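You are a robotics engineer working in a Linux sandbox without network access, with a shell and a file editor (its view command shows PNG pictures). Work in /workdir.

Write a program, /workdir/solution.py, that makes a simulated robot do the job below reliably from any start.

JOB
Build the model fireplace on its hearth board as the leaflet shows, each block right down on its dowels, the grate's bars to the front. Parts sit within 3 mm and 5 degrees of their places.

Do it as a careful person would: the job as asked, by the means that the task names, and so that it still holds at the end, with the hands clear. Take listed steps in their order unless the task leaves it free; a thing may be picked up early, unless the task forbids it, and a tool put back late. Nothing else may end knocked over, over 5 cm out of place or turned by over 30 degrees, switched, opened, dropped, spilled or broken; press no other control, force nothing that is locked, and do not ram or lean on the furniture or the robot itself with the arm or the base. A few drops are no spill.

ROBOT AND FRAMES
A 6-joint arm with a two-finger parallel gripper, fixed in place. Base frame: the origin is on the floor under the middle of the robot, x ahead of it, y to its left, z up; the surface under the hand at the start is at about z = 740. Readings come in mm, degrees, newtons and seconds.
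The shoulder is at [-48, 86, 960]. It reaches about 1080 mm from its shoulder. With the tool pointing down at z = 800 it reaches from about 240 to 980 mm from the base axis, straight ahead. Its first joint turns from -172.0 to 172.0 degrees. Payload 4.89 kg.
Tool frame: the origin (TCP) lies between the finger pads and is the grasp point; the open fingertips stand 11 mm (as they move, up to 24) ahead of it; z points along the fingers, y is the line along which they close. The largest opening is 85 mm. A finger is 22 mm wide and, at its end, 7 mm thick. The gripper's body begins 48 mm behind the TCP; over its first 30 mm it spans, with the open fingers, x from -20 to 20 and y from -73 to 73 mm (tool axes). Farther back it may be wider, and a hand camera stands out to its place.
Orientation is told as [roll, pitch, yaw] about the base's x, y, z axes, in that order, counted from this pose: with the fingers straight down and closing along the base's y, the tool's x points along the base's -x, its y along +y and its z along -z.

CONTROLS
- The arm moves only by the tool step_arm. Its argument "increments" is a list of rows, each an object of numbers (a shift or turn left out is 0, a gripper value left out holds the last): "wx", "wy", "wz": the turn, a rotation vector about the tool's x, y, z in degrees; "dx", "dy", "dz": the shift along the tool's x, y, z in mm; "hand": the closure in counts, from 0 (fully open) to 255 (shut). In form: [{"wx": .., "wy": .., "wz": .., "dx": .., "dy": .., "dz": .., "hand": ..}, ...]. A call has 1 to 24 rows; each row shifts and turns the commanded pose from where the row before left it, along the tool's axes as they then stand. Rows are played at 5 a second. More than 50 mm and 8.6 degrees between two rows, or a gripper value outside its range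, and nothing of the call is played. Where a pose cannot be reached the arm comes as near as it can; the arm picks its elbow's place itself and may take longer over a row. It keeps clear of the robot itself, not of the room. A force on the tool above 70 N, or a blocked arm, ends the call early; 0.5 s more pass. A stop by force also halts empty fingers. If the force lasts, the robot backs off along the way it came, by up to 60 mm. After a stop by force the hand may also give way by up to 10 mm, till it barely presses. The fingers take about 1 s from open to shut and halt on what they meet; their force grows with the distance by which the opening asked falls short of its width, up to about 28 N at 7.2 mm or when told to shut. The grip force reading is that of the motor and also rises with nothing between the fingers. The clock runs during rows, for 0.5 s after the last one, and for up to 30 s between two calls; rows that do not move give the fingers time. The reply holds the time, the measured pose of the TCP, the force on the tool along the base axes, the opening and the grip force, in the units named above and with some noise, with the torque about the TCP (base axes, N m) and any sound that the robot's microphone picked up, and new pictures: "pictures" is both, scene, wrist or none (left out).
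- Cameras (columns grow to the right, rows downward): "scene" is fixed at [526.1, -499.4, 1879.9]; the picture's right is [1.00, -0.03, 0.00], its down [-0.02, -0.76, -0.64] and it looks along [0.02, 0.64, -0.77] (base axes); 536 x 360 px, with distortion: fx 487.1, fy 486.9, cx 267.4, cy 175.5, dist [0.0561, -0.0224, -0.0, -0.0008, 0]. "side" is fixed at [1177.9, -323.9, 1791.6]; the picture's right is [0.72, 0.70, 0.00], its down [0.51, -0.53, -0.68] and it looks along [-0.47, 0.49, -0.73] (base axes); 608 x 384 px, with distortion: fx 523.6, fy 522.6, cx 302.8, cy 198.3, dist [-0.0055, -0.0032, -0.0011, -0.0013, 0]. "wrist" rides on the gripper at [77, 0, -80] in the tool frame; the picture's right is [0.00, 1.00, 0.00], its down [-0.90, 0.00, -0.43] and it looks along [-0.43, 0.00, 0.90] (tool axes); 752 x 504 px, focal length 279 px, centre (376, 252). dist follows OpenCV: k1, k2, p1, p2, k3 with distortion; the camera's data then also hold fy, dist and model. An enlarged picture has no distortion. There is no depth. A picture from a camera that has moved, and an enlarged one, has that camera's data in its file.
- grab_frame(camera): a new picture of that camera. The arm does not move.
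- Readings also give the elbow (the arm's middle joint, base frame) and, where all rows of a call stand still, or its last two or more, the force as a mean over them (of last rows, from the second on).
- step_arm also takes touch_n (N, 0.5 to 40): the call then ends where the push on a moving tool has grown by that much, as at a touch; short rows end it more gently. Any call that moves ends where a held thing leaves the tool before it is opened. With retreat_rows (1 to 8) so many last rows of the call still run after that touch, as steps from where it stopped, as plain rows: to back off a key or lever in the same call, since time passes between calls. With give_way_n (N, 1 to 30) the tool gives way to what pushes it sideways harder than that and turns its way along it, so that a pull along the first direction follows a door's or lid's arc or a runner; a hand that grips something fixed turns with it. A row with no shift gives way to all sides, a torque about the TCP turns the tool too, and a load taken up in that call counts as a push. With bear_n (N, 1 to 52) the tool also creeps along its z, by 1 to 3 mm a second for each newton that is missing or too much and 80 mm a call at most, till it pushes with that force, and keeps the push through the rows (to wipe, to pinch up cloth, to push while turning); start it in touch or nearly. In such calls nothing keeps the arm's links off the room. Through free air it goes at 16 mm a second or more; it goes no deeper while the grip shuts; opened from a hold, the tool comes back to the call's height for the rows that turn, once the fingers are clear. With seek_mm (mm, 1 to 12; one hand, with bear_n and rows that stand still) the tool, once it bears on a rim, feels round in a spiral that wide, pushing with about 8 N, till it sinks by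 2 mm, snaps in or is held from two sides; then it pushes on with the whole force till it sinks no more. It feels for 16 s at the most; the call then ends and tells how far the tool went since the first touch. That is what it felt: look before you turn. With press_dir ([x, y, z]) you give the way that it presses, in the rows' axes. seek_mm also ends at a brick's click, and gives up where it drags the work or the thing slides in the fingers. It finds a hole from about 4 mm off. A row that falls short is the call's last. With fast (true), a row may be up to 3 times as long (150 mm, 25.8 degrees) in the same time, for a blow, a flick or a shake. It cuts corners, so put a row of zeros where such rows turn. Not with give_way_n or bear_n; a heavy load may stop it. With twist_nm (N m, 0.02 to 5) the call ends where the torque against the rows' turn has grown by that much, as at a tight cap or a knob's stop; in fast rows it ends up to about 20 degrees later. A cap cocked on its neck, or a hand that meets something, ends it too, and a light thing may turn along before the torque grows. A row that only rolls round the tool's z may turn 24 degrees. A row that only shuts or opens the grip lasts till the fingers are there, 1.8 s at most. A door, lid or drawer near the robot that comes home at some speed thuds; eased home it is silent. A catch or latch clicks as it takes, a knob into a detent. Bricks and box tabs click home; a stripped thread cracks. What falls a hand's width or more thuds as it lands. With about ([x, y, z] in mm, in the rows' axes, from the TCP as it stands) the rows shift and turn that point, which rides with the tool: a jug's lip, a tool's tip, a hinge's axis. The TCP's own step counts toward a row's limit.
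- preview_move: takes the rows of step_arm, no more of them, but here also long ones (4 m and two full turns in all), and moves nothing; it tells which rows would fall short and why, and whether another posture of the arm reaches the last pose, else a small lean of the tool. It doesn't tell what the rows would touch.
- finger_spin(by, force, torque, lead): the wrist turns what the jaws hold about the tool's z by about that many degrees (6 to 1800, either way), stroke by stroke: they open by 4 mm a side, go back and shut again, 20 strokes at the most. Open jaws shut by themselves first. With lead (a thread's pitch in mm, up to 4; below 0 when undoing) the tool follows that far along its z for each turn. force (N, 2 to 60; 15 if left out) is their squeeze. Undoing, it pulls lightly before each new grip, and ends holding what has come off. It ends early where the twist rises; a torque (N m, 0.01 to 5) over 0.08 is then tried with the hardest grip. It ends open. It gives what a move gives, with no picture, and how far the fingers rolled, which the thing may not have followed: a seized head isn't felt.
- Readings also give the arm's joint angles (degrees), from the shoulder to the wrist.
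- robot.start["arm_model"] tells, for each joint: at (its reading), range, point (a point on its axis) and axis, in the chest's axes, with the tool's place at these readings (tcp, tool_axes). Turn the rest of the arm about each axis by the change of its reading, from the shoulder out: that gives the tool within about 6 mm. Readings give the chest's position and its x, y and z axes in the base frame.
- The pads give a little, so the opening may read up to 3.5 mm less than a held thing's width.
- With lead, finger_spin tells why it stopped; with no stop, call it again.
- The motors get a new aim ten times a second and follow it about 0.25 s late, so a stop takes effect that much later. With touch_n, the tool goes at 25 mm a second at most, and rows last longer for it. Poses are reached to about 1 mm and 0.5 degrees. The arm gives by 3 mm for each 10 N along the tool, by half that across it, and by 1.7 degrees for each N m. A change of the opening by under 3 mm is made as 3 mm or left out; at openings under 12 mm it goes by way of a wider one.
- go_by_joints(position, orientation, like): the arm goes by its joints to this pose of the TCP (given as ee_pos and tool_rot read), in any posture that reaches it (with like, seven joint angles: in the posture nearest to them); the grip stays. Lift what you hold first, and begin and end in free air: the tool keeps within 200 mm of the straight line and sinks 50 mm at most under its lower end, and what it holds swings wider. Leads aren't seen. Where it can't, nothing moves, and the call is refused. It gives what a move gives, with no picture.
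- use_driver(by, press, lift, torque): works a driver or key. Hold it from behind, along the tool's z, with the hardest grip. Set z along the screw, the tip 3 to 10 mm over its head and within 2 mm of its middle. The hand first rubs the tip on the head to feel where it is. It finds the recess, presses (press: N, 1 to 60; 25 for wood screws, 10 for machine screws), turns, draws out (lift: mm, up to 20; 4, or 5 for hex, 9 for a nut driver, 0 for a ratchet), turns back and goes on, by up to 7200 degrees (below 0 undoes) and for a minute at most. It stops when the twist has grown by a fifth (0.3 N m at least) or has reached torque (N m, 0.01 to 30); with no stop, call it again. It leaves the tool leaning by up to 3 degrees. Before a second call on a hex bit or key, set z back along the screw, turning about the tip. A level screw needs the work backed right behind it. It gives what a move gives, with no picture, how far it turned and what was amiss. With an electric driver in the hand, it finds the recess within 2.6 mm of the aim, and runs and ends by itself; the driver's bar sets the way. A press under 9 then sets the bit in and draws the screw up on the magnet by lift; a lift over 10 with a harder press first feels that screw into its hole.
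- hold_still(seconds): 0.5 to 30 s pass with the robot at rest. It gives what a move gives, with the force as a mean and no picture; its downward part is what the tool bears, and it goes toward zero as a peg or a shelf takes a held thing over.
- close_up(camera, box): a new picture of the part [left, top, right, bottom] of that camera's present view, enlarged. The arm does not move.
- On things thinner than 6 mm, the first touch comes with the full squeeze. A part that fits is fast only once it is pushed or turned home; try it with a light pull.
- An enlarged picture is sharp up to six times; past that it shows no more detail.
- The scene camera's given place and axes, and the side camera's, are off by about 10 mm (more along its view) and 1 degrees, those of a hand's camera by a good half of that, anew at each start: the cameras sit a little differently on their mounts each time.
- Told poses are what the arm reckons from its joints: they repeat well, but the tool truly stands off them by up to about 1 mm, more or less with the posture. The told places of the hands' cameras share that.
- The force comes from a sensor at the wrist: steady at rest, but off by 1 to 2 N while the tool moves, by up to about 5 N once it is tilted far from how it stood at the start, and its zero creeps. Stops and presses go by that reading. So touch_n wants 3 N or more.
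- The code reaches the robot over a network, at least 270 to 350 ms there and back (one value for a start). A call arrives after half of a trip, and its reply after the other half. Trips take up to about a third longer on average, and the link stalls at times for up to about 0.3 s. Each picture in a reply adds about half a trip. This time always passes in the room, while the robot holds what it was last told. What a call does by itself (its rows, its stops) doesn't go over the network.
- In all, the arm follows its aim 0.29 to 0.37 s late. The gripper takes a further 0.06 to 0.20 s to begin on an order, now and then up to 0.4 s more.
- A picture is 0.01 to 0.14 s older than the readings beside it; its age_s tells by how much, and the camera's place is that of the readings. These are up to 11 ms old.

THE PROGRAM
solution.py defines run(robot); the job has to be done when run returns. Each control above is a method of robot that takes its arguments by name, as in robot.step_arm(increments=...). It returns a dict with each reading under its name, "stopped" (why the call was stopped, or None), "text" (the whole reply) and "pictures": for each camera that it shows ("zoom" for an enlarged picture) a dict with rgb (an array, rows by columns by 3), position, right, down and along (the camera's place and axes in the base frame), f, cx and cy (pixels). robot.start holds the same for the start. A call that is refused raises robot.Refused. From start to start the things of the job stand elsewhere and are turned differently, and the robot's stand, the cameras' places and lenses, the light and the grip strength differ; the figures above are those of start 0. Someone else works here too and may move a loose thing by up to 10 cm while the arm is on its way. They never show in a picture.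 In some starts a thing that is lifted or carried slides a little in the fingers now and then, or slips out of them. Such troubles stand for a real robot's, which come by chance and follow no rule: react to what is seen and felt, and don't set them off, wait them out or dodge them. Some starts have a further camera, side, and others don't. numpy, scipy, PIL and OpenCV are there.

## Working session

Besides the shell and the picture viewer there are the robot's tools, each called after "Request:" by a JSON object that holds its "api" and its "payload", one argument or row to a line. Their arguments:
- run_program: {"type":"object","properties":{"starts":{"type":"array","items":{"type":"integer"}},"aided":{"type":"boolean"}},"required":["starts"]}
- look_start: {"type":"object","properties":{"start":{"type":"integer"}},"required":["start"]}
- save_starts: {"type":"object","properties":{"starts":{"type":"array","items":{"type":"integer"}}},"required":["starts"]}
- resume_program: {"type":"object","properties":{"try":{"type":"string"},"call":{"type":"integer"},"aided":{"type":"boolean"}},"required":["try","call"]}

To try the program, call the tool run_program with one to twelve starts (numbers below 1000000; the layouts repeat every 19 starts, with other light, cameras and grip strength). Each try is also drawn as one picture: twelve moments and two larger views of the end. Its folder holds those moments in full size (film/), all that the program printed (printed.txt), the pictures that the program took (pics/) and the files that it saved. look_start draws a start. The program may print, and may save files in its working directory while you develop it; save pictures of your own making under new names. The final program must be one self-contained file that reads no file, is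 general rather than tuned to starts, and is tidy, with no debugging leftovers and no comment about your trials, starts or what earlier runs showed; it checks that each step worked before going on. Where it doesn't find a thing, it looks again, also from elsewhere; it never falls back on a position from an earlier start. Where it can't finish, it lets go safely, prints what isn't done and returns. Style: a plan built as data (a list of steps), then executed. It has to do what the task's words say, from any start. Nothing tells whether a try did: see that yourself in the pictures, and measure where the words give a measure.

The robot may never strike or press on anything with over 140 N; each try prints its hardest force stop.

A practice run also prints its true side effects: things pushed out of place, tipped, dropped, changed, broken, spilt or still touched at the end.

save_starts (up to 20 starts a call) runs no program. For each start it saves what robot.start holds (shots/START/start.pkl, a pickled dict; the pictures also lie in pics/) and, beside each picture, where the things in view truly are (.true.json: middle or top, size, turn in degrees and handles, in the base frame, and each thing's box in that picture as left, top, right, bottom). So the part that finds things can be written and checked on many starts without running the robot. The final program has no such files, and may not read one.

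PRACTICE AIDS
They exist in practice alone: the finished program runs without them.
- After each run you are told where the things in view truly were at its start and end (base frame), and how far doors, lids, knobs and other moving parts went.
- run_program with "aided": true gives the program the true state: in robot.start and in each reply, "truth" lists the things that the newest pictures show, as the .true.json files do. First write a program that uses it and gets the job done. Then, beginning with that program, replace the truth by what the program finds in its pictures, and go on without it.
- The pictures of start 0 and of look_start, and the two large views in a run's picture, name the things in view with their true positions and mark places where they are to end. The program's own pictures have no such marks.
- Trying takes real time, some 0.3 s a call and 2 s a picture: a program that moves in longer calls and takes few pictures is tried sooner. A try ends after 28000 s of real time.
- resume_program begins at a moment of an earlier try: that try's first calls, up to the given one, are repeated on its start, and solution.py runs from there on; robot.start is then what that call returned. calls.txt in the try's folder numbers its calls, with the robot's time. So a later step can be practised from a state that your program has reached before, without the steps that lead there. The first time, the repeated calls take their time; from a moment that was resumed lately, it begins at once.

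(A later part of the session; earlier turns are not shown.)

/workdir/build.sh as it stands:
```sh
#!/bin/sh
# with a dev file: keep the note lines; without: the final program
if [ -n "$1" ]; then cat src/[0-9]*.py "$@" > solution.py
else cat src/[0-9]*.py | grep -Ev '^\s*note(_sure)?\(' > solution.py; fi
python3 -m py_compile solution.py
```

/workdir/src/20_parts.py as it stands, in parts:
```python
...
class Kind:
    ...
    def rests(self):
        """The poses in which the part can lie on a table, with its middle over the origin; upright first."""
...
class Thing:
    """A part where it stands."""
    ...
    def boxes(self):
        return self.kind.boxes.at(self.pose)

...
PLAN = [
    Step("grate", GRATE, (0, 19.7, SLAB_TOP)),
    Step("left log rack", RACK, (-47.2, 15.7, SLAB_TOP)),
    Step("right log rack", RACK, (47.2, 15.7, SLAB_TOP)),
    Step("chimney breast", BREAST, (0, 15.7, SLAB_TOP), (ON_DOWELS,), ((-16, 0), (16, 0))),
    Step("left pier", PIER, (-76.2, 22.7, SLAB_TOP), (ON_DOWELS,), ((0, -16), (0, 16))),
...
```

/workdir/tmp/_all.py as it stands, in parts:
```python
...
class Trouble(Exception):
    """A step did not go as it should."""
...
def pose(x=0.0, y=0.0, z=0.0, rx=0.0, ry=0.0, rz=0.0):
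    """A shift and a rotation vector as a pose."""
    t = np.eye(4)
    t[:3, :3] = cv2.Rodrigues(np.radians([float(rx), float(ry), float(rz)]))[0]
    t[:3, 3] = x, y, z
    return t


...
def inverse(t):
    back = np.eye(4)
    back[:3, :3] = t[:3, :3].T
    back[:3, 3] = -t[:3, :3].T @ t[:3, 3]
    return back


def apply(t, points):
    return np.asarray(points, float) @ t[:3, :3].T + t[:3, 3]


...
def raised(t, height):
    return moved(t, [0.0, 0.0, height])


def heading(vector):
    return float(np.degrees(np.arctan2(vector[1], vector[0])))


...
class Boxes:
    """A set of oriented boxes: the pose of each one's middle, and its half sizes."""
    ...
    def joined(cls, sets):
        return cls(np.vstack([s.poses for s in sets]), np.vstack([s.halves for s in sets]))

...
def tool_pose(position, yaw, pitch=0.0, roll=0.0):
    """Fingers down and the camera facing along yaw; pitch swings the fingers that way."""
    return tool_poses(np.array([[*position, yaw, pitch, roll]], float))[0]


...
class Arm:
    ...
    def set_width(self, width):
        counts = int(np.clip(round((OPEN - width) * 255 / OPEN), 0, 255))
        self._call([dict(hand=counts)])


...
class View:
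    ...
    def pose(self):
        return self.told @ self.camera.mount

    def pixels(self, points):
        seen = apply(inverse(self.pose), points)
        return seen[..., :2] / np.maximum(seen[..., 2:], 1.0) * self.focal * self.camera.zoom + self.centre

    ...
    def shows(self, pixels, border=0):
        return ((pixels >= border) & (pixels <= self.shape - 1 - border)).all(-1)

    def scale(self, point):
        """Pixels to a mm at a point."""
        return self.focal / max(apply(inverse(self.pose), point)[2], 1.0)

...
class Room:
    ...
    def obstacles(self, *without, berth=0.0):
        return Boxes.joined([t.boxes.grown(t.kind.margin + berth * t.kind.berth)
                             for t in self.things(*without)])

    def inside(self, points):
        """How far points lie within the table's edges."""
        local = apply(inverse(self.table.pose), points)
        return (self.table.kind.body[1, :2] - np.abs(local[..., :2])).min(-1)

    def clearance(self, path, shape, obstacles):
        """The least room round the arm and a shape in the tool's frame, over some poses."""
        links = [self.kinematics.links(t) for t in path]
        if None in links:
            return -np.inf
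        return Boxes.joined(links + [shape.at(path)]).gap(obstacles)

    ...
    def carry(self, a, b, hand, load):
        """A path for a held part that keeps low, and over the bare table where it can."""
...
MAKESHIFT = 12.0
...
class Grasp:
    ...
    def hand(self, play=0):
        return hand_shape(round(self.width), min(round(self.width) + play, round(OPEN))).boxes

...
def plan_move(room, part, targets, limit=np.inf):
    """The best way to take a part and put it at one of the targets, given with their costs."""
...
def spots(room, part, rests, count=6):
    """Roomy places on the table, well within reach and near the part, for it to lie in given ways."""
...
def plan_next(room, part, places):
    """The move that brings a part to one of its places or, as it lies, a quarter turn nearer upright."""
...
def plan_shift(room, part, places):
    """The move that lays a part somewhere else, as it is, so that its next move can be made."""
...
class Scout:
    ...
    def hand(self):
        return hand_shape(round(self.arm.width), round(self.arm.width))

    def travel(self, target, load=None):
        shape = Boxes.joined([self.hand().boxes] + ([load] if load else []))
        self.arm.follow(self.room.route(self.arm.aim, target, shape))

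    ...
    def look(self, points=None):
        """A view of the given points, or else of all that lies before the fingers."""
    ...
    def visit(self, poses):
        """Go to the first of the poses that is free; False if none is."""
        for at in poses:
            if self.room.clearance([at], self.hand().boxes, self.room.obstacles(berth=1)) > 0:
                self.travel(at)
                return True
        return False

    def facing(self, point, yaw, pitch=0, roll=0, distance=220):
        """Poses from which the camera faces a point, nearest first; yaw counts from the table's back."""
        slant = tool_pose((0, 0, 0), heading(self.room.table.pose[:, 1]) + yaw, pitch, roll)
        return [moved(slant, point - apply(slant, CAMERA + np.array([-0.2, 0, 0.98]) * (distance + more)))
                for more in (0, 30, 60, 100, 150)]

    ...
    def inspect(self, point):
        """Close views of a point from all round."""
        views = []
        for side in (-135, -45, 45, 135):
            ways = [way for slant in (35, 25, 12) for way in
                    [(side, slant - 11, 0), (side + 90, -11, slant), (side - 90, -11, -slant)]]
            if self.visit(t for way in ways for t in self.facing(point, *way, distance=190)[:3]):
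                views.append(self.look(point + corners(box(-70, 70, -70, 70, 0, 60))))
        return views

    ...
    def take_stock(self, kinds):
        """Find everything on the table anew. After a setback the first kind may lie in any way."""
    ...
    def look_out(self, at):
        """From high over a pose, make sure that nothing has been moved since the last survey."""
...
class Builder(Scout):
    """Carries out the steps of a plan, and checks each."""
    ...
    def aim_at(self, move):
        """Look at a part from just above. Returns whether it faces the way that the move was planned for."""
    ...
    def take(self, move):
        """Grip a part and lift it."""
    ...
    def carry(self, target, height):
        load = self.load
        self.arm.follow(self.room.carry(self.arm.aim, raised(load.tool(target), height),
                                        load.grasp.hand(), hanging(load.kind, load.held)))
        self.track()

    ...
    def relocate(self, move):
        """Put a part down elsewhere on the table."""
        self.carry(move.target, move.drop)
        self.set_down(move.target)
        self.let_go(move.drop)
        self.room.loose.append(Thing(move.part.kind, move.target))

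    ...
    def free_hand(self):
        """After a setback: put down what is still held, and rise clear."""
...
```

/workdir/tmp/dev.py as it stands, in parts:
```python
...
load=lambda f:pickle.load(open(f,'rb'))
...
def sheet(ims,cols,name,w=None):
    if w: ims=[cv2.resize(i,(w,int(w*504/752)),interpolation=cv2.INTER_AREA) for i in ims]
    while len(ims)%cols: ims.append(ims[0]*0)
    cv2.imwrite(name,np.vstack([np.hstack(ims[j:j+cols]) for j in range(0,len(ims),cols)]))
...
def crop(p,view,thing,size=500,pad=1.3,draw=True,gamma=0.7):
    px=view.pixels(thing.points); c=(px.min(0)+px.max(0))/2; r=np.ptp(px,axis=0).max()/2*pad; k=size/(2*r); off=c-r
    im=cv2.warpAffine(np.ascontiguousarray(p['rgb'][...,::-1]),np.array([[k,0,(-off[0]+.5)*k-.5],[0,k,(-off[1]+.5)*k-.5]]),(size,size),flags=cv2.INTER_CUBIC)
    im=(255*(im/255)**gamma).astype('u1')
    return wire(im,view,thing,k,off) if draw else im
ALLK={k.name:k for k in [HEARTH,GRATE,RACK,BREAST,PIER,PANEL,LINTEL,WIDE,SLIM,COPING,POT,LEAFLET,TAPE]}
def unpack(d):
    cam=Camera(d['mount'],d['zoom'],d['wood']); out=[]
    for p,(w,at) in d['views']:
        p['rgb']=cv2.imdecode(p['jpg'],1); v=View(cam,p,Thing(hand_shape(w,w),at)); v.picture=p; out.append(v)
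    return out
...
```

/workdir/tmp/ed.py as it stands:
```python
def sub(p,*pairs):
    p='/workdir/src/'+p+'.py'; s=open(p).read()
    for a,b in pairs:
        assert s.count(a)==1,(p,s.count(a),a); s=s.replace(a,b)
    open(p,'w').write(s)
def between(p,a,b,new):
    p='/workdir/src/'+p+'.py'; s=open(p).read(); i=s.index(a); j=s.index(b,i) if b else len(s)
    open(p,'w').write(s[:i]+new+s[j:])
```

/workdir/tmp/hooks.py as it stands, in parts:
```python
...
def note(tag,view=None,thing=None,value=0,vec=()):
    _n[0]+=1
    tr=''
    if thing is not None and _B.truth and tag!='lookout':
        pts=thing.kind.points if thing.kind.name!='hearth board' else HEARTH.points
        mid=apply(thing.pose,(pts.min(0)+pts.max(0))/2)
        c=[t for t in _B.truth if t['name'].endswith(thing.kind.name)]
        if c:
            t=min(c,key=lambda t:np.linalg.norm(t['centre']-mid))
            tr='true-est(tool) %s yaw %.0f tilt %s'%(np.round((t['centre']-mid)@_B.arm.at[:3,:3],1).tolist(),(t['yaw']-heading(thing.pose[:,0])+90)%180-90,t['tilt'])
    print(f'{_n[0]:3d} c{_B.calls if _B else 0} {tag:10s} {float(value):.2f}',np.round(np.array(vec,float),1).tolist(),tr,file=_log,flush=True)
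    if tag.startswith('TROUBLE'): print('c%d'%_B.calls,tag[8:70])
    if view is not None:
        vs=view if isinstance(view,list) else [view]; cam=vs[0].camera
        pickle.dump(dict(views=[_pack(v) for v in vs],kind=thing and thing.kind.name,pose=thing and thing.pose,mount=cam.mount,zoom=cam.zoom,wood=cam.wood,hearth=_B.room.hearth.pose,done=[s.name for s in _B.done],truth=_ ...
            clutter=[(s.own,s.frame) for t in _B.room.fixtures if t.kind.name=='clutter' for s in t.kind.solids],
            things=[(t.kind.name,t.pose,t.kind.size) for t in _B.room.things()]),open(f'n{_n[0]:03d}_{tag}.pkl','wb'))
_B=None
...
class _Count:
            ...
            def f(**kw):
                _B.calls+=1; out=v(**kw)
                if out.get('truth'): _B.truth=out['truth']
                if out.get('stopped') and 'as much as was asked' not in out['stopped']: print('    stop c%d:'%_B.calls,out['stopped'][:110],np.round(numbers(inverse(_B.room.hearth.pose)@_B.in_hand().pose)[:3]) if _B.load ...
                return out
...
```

```bash
cd /workdir && python3 - <<'E'
import sys; sys.path.insert(0,'tmp')
from ed import *
sub('60_scout',('(side + 90, -11, slant), (side - 90, -11, -slant)','(side + 90, -11, -slant), (side - 90, -11, slant)'))
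E
cat > tmp/h_tumble.py <<'E'
def _truth_of(kind,near):
    c=[t for t in _B.truth or [] if t['name'].endswith(kind.name)]
    return min(c,key=lambda t:np.linalg.norm(t['centre']-near)) if c else None
def _run(robot):
    b=Builder(robot); room=b.room; rng=np.random.default_rng(int(abs(robot.start['ee_pos'][0]*1000+robot.start['ee_pos'][1]*10))+SEED)
    kinds=[s.kind for s in PLAN]
    b.take_stock(kinds)
    order=[PLAN[i] for i in rng.permutation([0,1,3,4,6,7,8,9,10,11])][:COUNT]
    for step in order:
      try:
        part=[p for p in room.loose if p.kind is step.kind][0]
        far=[(c+abs(room.inside(t[:3,3])-150)/50,t) for c,t in spots(room,part,part.kind.rests[:1],20)]
        move=plan_move(room,part,sorted(far,key=lambda f:f[0])[:40],MAKESHIFT)
        if not move: print('no move',step.name); continue
        if not b.aim_at(move): continue
        b.take(move); b.carry(move.target,move.drop)
        for _ in range(200):
            tool=b.load.tool(move.target); r=rng.uniform(-1,1,2)*[55,45]
            mid=pose(*apply(move.target,part.kind.body.mean(0))); mid[:3,:3]=b.arm.aim[:3,:3]
            at=raised(mid@pose(ry=r[0],rx=r[1])@inverse(mid)@tool,rng.uniform(20,70)+max(part.kind.size)/3)
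            shape=Boxes.joined([move.grasp.hand(20),part.kind.boxes.at(b.load.held)])
            if np.hypot(*r)>35 and room.clearance([at],shape,room.obstacles(berth=.5))>0: break
        b.travel(at,part.kind.boxes.at(b.load.held)); b.arm.set_width(85); b.load=None; b.arm.set_width(84)
        note('DROPPED '+step.name)
        ks=[step.kind]+kinds[:]; ks.pop(1+kinds.index(step.kind))
        for attempt in range(3):
            try:
                b.free_hand(); b.take_stock(ks)
                for _ in range(5):
                    bad=[p for p in room.loose if not p.upright]
                    if not bad: break
                    p=bad[0]; move=plan_next(room,p,[]) or plan_shift(room,p,[])
                    note('upright '+p.kind.name,None,p,move is not None,10*p.pose[2,:3])
                    if not move: raise Trouble('no move')
                    if b.aim_at(move): b.take(move); b.relocate(move)
                if len(room.loose)<12: raise Trouble('missing')
                break
            except Trouble as t: note('TROUBLE '+str(t))
        else: return
        p=[p for p in room.loose if p.kind is step.kind][-1]
        b.look_out(tool_pose(p.middle,heading(room.table.pose[:,1]))) if 0 else None
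        b.visit(b.facing(p.middle,0,10)); v=b.look(p.points); t=_truth_of(p.kind,p.middle); note('result',v,p); print(step.name[:12],t and t['tilt'],end='; ')
      except Trouble as t:
        note('TROUBLE outer '+str(t)); b.free_hand(); b.take_stock(kinds)
    print()
SEED,COUNT=1,6
E
./build.sh tmp/hooks.py tmp/h_tumble.py
```

```text
(no output)
```

Request:
{"api": "run_program", "payload": {
  "starts": [0,1,2,4,5,6],
  "aided": true
}}

```text
start 0: the program ran to its end; ended at 475 s after 185 calls; force stops 0; side effects: none; picture: runs/018_start0/film.png
truly, at the start (base frame, mm): hearth board middle [591.0, 389.0, 762.0], turned -44.0 degrees; log rack middle [330.0, 663.0, 751.0], turned 171.0 degrees; brick pier middle [273.0, 636.0, 782.0], turned 40.0 degrees; log rack middle [420.0, 360.0, 751.0], turned -128.0 degrees; brick pier middle [862.0, 95.0, 782.0], turned 170.0 degrees; fire grate middle [247.0, 515.0, 750.0], turned -63.0 degrees; chimney breast middle [763.0, 281.0, 779.0], turned 107.0 degrees; brick wall panel middle [440.0, 720.0, 779.0], turned -37.0 degrees; brick lintel middle [921.0, 257.0, 751.0], turned 1.0 degrees; wide chimney block middle [371.0, 580.0, 771.0], turned 170.0 degrees; slim chimney block middle [739.0, 173.0, 772.0], turned -69.0 degrees; chimney coping middle [465.0, 534.0, 749.0], turned -44.0 degrees; chimney pot middle [539.0, 200.0, 751.0], turned 52.0 degrees; leaflet middle [682.0, 543.0, 885.0], turned -47.0 degrees; door lever middle [-130.0, 609.0, 1021.0], turned to -0.0 degrees (shut 0.0, open 40.0)
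truly, at the end (base frame, mm): hearth board middle [591.0, 389.0, 762.0], turned -44.0 degrees; log rack middle [330.0, 663.0, 751.0], turned 171.0 degrees; brick pier middle [273.0, 636.0, 782.0], turned 40.0 degrees; log rack middle [420.0, 360.0, 751.0], turned -128.0 degrees; brick pier middle [862.0, 95.0, 782.0], turned 170.0 degrees; fire grate middle [276.0, 530.0, 753.0], turned -156.0 degrees; chimney breast middle [763.0, 281.0, 779.0], turned 107.0 degrees; brick wall panel middle [440.0, 720.0, 779.0], turned -37.0 degrees; brick lintel middle [921.0, 257.0, 751.0], turned 1.0 degrees; wide chimney block middle [371.0, 580.0, 771.0], turned 170.0 degrees; slim chimney block middle [739.0, 173.0, 772.0], turned -69.0 degrees; chimney coping middle [387.0, 489.0, 749.0], turned 6.0 degrees; chimney pot middle [539.0, 200.0, 751.0], turned 52.0 degrees; glue bottle middle [325.0, 891.0, 827.0], turned -35.0 degrees; leaflet middle [682.0, 543.0, 885.0], turned -47.0 degrees
truly, parts that move: door lever turns from 0 (shut) to 40 (open) degrees: -0 at the start, -0 to -0 on the way, -0 at the end
coping 0; c127 no move
c156 no move
c185 no move
calls 185 t 473.9 real 415

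start 1: the program ran to its end; ended at 542 s after 213 calls; force stops 0; side effects: none; picture: runs/018_start1/film.png
truly, at the start (base frame, mm): hearth board middle [628.0, 223.0, 762.0], turned -42.0 degrees; log rack middle [467.0, 344.0, 751.0], turned -130.0 degrees; brick pier middle [488.0, 128.0, 782.0], turned 67.0 degrees; log rack middle [570.0, 121.0, 751.0], turned -163.0 degrees; brick pier middle [689.0, 18.0, 782.0], turned 170.0 degrees; fire grate middle [465.0, 410.0, 750.0], turned -65.0 degrees; chimney breast middle [741.0, -41.0, 779.0], turned 165.0 degrees; brick wall panel middle [584.0, 527.0, 779.0], turned -42.0 degrees; brick lintel middle [965.0, 27.0, 751.0], turned -17.0 degrees; wide chimney block middle [409.0, 276.0, 771.0], turned -169.0 degrees; slim chimney block middle [876.0, -45.0, 772.0], turned -89.0 degrees; chimney coping middle [398.0, 382.0, 749.0], turned -118.0 degrees; chimney pot middle [663.0, -102.0, 751.0], turned 36.0 degrees
truly, at the end (base frame, mm): hearth board middle [628.0, 223.0, 762.0], turned -42.0 degrees; log rack middle [467.0, 344.0, 751.0], turned -130.0 degrees; brick pier middle [488.0, 128.0, 782.0], turned 67.0 degrees; log rack middle [570.0, 121.0, 751.0], turned -163.0 degrees; brick pier middle [689.0, 18.0, 782.0], turned 170.0 degrees; fire grate middle [499.0, 498.0, 746.0], turned 170.0 degrees; chimney breast middle [741.0, -41.0, 779.0], turned 165.0 degrees; brick wall panel middle [448.0, 450.0, 779.0], turned -41.0 degrees; brick lintel middle [965.0, 27.0, 751.0], turned -17.0 degrees; wide chimney block middle [409.0, 276.0, 771.0], turned -169.0 degrees; slim chimney block middle [876.0, -45.0, 772.0], turned -89.0 degrees; chimney coping middle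 [322.0, 383.0, 749.0], turned -166.0 degrees; chimney pot middle [663.0, -102.0, 751.0], turned 36.0 degrees; glue bottle middle [396.0, 679.0, 827.0], turned -35.0 degrees; leaflet middle [785.0, 313.0, 885.0], turned -45.0 degrees
coping 0; c154 no move
c184 no move
c213 no move
calls 213 t 541.2 real 467

start 2: the program ran to its end; ended at 435 s after 180 calls; force stops 0; side effects: none; picture: runs/018_start2/film.png
truly, at the start (base frame, mm): hearth board middle [590.0, 239.0, 762.0], turned -44.0 degrees; log rack middle [558.0, 101.0, 751.0], turned -21.0 degrees; brick pier middle [385.0, 256.0, 782.0], turned -54.0 degrees; log rack middle [674.0, -92.0, 751.0], turned -131.0 degrees; brick pier middle [808.0, -203.0, 782.0], turned 59.0 degrees; fire grate middle [300.0, 360.0, 750.0], turned -50.0 degrees; chimney breast middle [704.0, -8.0, 779.0], turned -122.0 degrees; brick wall panel middle [463.0, 546.0, 779.0], turned -46.0 degrees; brick lintel middle [940.0, 70.0, 751.0], turned -169.0 degrees; wide chimney block middle [364.0, 490.0, 771.0], turned 125.0 degrees; slim chimney block middle [800.0, 9.0, 772.0], turned 21.0 degrees; chimney coping middle [224.0, 412.0, 749.0], turned 133.0 degrees; chimney pot middle [752.0, -111.0, 751.0], turned 114.0 degrees; leaflet middle [737.0, 357.0, 885.0], turned -47.0 degrees; glue bottle middle [360.0, 714.0, 827.0], turned -35.0 degrees
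truly, at the end (base frame, mm): hearth board middle [590.0, 239.0, 762.0], turned -44.0 degrees; log rack middle [558.0, 101.0, 751.0], turned -21.0 degrees; brick pier middle [385.0, 256.0, 782.0], turned -54.0 degrees; log rack middle [674.0, -92.0, 751.0], turned -131.0 degrees; brick pier middle [808.0, -203.0, 782.0], turned 59.0 degrees; fire grate middle [300.0, 360.0, 750.0], turned -50.0 degrees; chimney breast middle [668.0, 13.0, 779.0], turned 12.0 degrees; brick wall panel middle [463.0, 546.0, 779.0], turned -46.0 degrees; brick lintel middle [940.0, 70.0, 751.0], turned -169.0 degrees; wide chimney block middle [364.0, 490.0, 771.0], turned 125.0 degrees; slim chimney block middle [955.0, -132.0, 756.0], turned -151.0 degrees; chimney coping middle [224.0, 412.0, 749.0], turned 133.0 degrees; chimney pot middle [752.0, -111.0, 751.0], turned 114.0 degrees; masking tape middle [1082.0, -21.0, 752.0], turned -135.0 degrees
truly, parts that move: door lever turns from 0 (shut) to 40 (open) degrees: -0 at the start, -0 to -0 on the way, -0 at the end
chimney brea 0; c132 there is no free way for the hand
c156 there is no free way for the hand
c180 there is no free way for the hand
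calls 180 t 434.5 real 369

start 4: the program ran to its end; ended at 577 s after 247 calls; force stops 0; side effects: none; picture: runs/018_start4/film.png
truly, at the start (base frame, mm): hearth board middle [564.0, 302.0, 762.0], turned -55.0 degrees; log rack middle [509.0, 117.0, 751.0], turned -132.0 degrees; brick pier middle [274.0, 417.0, 782.0], turned 27.0 degrees; log rack middle [556.0, 59.0, 751.0], turned 128.0 degrees; brick pier middle [797.0, -10.0, 782.0], turned 143.0 degrees; fire grate middle [320.0, 461.0, 750.0], turned -110.0 degrees; chimney breast middle [393.0, 266.0, 779.0], turned -177.0 degrees; brick wall panel middle [436.0, 620.0, 779.0], turned -21.0 degrees; brick lintel middle [814.0, 142.0, 751.0], turned -44.0 degrees; wide chimney block middle [389.0, 512.0, 771.0], turned 172.0 degrees; slim chimney block middle [744.0, 88.0, 772.0], turned -107.0 degrees; chimney coping middle [328.0, 370.0, 749.0], turned 53.0 degrees; chimney pot middle [873.0, 220.0, 751.0], turned 102.0 degrees; leaflet middle [713.0, 452.0, 885.0], turned -43.0 degrees
truly, at the end (base frame, mm): hearth board middle [564.0, 302.0, 762.0], turned -55.0 degrees; log rack middle [509.0, 117.0, 751.0], turned -132.0 degrees; brick pier middle [274.0, 417.0, 782.0], turned 27.0 degrees; log rack middle [556.0, 59.0, 751.0], turned 128.0 degrees; brick pier middle [890.0, -89.0, 750.0], turned -51.0 degrees; fire grate middle [320.0, 461.0, 750.0], turned -110.0 degrees; chimney breast middle [393.0, 266.0, 779.0], turned -177.0 degrees; brick wall panel middle [436.0, 620.0, 779.0], turned -21.0 degrees; brick lintel middle [841.0, 170.0, 751.0], turned -33.0 degrees; wide chimney block middle [316.0, 738.0, 771.0], turned 177.0 degrees; slim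 chimney block middle [744.0, 88.0, 772.0], turned -107.0 degrees; chimney coping middle [226.0, 566.0, 749.0], turned 42.0 degrees; chimney pot middle [873.0, 220.0, 751.0], turned 102.0 degrees; masking tape middle [1047.0, 85.0, 752.0], turned -135.0 degrees
lintel 0; coping 0; wide chimney 0; c207 there is no free way for the hand
c227 there is no free way for the hand
c247 there is no free way for the hand
calls 247 t 576.3 real 481

start 5: the program ran to its end; ended at 972 s after 391 calls; force stops 0; side effects: none; picture: runs/018_start5/film.png
truly, at the start (base frame, mm): hearth board middle [580.0, 247.0, 762.0], turned -54.0 degrees; log rack middle [297.0, 565.0, 751.0], turned 7.0 degrees; brick pier middle [454.0, 167.0, 782.0], turned 144.0 degrees; log rack middle [542.0, 89.0, 751.0], turned -121.0 degrees; brick pier middle [666.0, 59.0, 782.0], turned 3.0 degrees; fire grate middle [357.0, 304.0, 750.0], turned -54.0 degrees; chimney breast middle [860.0, -68.0, 779.0], turned 66.0 degrees; brick wall panel middle [427.0, 577.0, 779.0], turned -30.0 degrees; brick lintel middle [926.0, 137.0, 751.0], turned -34.0 degrees; wide chimney block middle [380.0, 478.0, 771.0], turned 135.0 degrees; slim chimney block middle [727.0, -31.0, 772.0], turned -1.0 degrees; chimney coping middle [274.0, 460.0, 749.0], turned -153.0 degrees; chimney pot middle [787.0, -114.0, 751.0], turned 70.0 degrees; leaflet middle [682.0, 403.0, 885.0], turned -44.0 degrees
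truly, at the end (base frame, mm): hearth board middle [580.0, 247.0, 762.0], turned -54.0 degrees; log rack middle [178.0, 599.0, 751.0], turned 180.0 degrees; brick pier middle [454.0, 167.0, 782.0], turned 144.0 degrees; log rack middle [542.0, 89.0, 751.0], turned -121.0 degrees; brick pier middle [666.0, 59.0, 782.0], turned 3.0 degrees; fire grate middle [357.0, 304.0, 750.0], turned -54.0 degrees; chimney breast middle [865.0, -71.0, 779.0], turned 70.0 degrees; brick wall panel middle [427.0, 577.0, 779.0], turned -30.0 degrees; brick lintel middle [926.0, 137.0, 751.0], turned -34.0 degrees; wide chimney block middle [380.0, 478.0, 771.0], turned 135.0 degrees; slim chimney block middle [855.0, -178.0, 763.0], turned -135.0 degrees; chimney coping middle [274.0, 460.0, 749.0], turned -153.0 degrees; chimney pot middle [741.0, -79.0, 748.0], turned 93.0 degrees; masking tape middle [1047.0, 14.0, 752.0], turned -135.0 degrees
c72 there is no free way for the hand
c92 there is no free way for the hand
left log rac 0; c277 something has been moved
c340 something has been moved
c391 stopped in row 15: the held thing left the tool; the commanded
calls 391 t 972.0 real 767

start 6: the program ran to its end; ended at 1057 s after 404 calls; force stops 0; side effects: none; picture: runs/018_start6/film.png
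truly, at the start (base frame, mm): hearth board middle [520.0, 302.0, 762.0], turned -43.0 degrees; log rack middle [401.0, 512.0, 751.0], turned 67.0 degrees; brick pier middle [286.0, 326.0, 782.0], turned -105.0 degrees; log rack middle [390.0, 244.0, 751.0], turned 150.0 degrees; brick pier middle [472.0, 144.0, 782.0], turned -39.0 degrees; fire grate middle [347.0, 381.0, 750.0], turned -84.0 degrees; chimney breast middle [661.0, 132.0, 779.0], turned -47.0 degrees; brick wall panel middle [430.0, 640.0, 779.0], turned -73.0 degrees; brick lintel middle [743.0, -102.0, 751.0], turned -86.0 degrees; wide chimney block middle [305.0, 463.0, 771.0], turned 67.0 degrees; slim chimney block middle [836.0, 7.0, 772.0], turned -139.0 degrees; chimney coping middle [178.0, 455.0, 749.0], turned 6.0 degrees; chimney pot middle [533.0, 47.0, 751.0], turned 59.0 degrees
truly, at the end (base frame, mm): hearth board middle [520.0, 302.0, 762.0], turned -43.0 degrees; log rack middle [401.0, 512.0, 751.0], turned 67.0 degrees; brick pier middle [286.0, 326.0, 782.0], turned -105.0 degrees; log rack middle [279.0, 619.0, 751.0], turned -135.0 degrees; brick pier middle [472.0, 144.0, 782.0], turned -39.0 degrees; fire grate middle [183.0, 513.0, 750.0], turned 103.0 degrees; chimney breast middle [619.0, 49.0, 779.0], turned 0.0 degrees; brick wall panel middle [430.0, 640.0, 779.0], turned -73.0 degrees; brick lintel middle [725.0, -24.0, 751.0], turned -102.0 degrees; wide chimney block middle [305.0, 463.0, 771.0], turned 67.0 degrees; slim chimney block middle [836.0, 7.0, 772.0], turned -139.0 degrees; chimney coping middle [178.0, 455.0, 749.0], turned 6.0 degrees; chimney pot middle [533.0, 47.0, 751.0], turned 59.0 degrees; masking tape middle [976.0, 85.0, 752.0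], turned -135.0 degrees; leaflet middle [706.0, 375.0, 885.0], turned -43.0 degrees
truly, parts that move: door lever turns from 0 (shut) to 40 (open) degrees: -0 at the start, -0 to -0 on the way, -0 at the end
lintel 0; left log rac 0; c216 missing
chimney brea 0; c324 no move
c364 no move
c404 no move
calls 404 t 1056.7 real 906
```

```bash
cd /workdir && for s in 0 1 2 4 5 6; do echo "== $s"; grep -E "DROPPED|upright|TROUBLE|result|stop|stand" runs/018_start$s/log.txt | sed -E 's/ +0.00 \[\]//; s/true-est\(tool\)//; s/the commanded pose is now the measured one//; s/, / /g' | cut -c1-110 | awk '{k=$3 $4 $5; if (k!=p) print; p=k}' | head -22; done
```

```text
== 0
  9 c51 DROPPED coping 
 12 c82 result  [0.4 -0.0 0.4] yaw -0 tilt 0
 18 c97 DROPPED grate 
 21 c127 upright fire grate 0.00 [10.0 0.2 -0.0]  [0.2 -0.3 -0.3] yaw 12 tilt 90
 22 c127 TROUBLE no move 
 25 c156 upright fire grate 0.00 [10.0 0.2 -0.0]  [0.2 -0.4 -0.3] yaw 12 tilt 90
 26 c156 TROUBLE no move 
 29 c185 upright fire grate 0.00 [10.0 0.2 -0.0]  [0.2 -0.6 -0.3] yaw 12 tilt 90
 30 c185 TROUBLE no move 
== 1
  9 c51 DROPPED coping 
 12 c85 result  [0.7 0.2 0.9] yaw 0 tilt 0
 18 c100 DROPPED grate 
 21 c133 upright wall panel 1.00 [0.0 0.0 -10.0]  [-0.8 1.0 0.4] yaw -1 tilt 0
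 27 c152 stand      1.00 [0.1] 
 28 c154 upright fire grate 0.00 [0.0 4.1 -9.1]  [0.1 -0.5 0.7] yaw -0 tilt 155
 29 c154 TROUBLE no move 
 32 c184 upright fire grate 0.00 [0.0 4.1 -9.1]  [-0.2 0.3 0.7] yaw 0 tilt 155
 33 c184 TROUBLE no move 
 36 c213 upright fire grate 0.00 [0.0 4.1 -9.1]  [-0.2 0.3 0.7] yaw -0 tilt 155
 37 c213 TROUBLE no move 
== 2
  9 c51 DROPPED chimney breast 
 12 c93 result  [0.4 -0.7 -0.9] yaw -0 tilt 0
 18 c108 DROPPED slim chimney block 
 20 c132 TROUBLE there is no free way for the hand 
== 4
  9 c51 DROPPED lintel 
 12 c78 result  [0.2 -1.0 0.4] yaw 0 tilt 0
 18 c93 DROPPED coping 
 21 c136 result  [-0.7 -0.2 1.0] yaw -0 tilt 0
 27 c151 DROPPED wide chimney block 
 30 c171 result  [-0.2 -0.8 0.7] yaw -1 tilt 0
 36 c187 DROPPED left pier 
 38 c207 TROUBLE there is no free way for the hand 
== 5
  9 c51 DROPPED left log rack 
 11 c72 TROUBLE there is no free way for the hand 
 16 c121 upright log rack 1.00 [0.0 0.0 -10.0]  [-51.9 29.5 -28.0] yaw -47 tilt 42
 22 c139 stand      1.00 [1.5] 
 23 c141 upright log rack 1.00 [10.0 0.0 0.0]  [0.7 -0.0 -0.7] yaw 3 tilt 90
 29 c158 stand      1.00 [0.3] 
 30 c160 upright log rack 1.00 [10.0 0.0 0.0]  [0.1 -0.3 -1.0] yaw 18 tilt 90
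 36 c177 stand      1.00 [0.5] 
 37 c181 result  [-1.2 -1.7 -0.6] yaw 0 tilt 0
 43 c197 DROPPED slim chimney block 
 46 c235 upright slim chimney block 1.00 [10.0 0.0 0.0]  [-0.8 0.6 -0.7] yaw -89 tilt 90
 52 c252 stand      1.00 [-0.1] 
 53 c254 upright chimney pot 1.00 [0.0 -10.0 0.0]  [0.6 -0.2 -0.6] yaw -1 tilt 90
 59 c271 stand      1.00 [0.3] 
 60 c273 upright slim chimney block 1.00 [10.0 0.0 0.0]  [0.1 0.4 -0.7] yaw 90 tilt 90
 62 c277 TROUBLE something has been moved 
 65 c317 upright slim chimney block 1.00 [10.0 0.0 0.0]  [-0.5 0.0 -0.5] yaw 90 tilt 90
 71 c335 stand      1.00 [0.1] 
 72 c337 upright chimney pot 1.00 [0.0 -10.0 0.0]  [0.3 -0.1 -0.6] yaw -0 tilt 90
 74 c340 TROUBLE something has been moved 
 77 c379 upright slim chimney block 1.00 [10.0 0.0 0.0]  [-6.5 -4.4 2.1] yaw 90 tilt 90
    stop c391: stopped in row 15: the held thing left the tool;  [450. -56.  67.]
== 6
  9 c51 DROPPED lintel 
 12 c82 result  [-0.2 0.3 -0.4] yaw 0 tilt 0
 18 c97 DROPPED left log rack 
 21 c129 upright log rack 1.00 [0.0 10.0 0.0]  [0.1 0.3 -0.2] yaw -0 tilt 90
 27 c147 stand      1.00 [0.3] 
 28 c149 upright log rack 1.00 [0.0 10.0 0.0]  [0.2 -0.1 -0.2] yaw 1 tilt 90
 34 c167 stand      1.00 [0.5] 
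 35 c172 result  [0.3 0.6 -0.4] yaw 0 tilt 0
 41 c187 DROPPED chimney breast 
 44 c216 TROUBLE missing 
 47 c247 upright chimney breast 1.00 [0.0 9.4 -3.3]  [0.8 -1.1 -0.5] yaw -0 tilt 111
 53 c265 stand      1.00 [1.1] 
 54 c269 result  [-1.6 1.7 -0.5] yaw 0 tilt 0
 60 c284 DROPPED grate 
 63 c324 upright fire grate 0.00 [0.0 -10.0 0.0]  [-0.4 -0.5 -0.3] yaw -0 tilt 90
 64 c324 TROUBLE no move 
 67 c364 upright fire grate 0.00 [0.0 -10.0 0.0]  [-0.4 -0.6 -0.3] yaw -1 tilt 90
 68 c364 TROUBLE no move 
 71 c404 upright fire grate 0.00 [0.0 -10.0 0.0]  [-0.5 -0.5 -0.3] yaw -0 tilt 90
 72 c404 TROUBLE no move 
```

```bash
cd /workdir && cat > tmp/t23.py <<'E'
exec(open('/workdir/tmp/dev.py').read())
# rows: run, note number(s), name
ims=[]
for a in sys.argv[1:]:
    r,n,name=a.split(':'); d=load(glob.glob(f'runs/{r}/n{int(n):03d}_*.pkl')[0]); vs=unpack(d)
    c=[(n_,p) for n_,p,_ in d['things'] if name in n_]; c.sort(key=lambda x:x[1][2,2]); th=Thing(ALLK[c[0][0]],c[0][1])
    vs=sorted([v for v in vs if v.shows(v.pixels(th.middle),20)],key=lambda v:-v.scale(th.middle))[:4]
    row=[crop(v.picture,v,th,280,draw=False) for v in vs]; ims+=row+[row[0]*0]*(4-len(row))
sheet(ims,4,'tmp/o.png')
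E
python3 tmp/t23.py 018_start1:27:grate 018_start1:31:grate 018_start5:15:rack 018_start6:20:rack 018_start5:45:slim 018_start5:45:pot 2>&1 | tail -1; python3 tmp/t23.py 018_start1:31:grate 018_start5:15:rack 018_start5:45:slim 018_start5:45:pot 018_start6:46:breast
```

```text
IndexError: list index out of range
```

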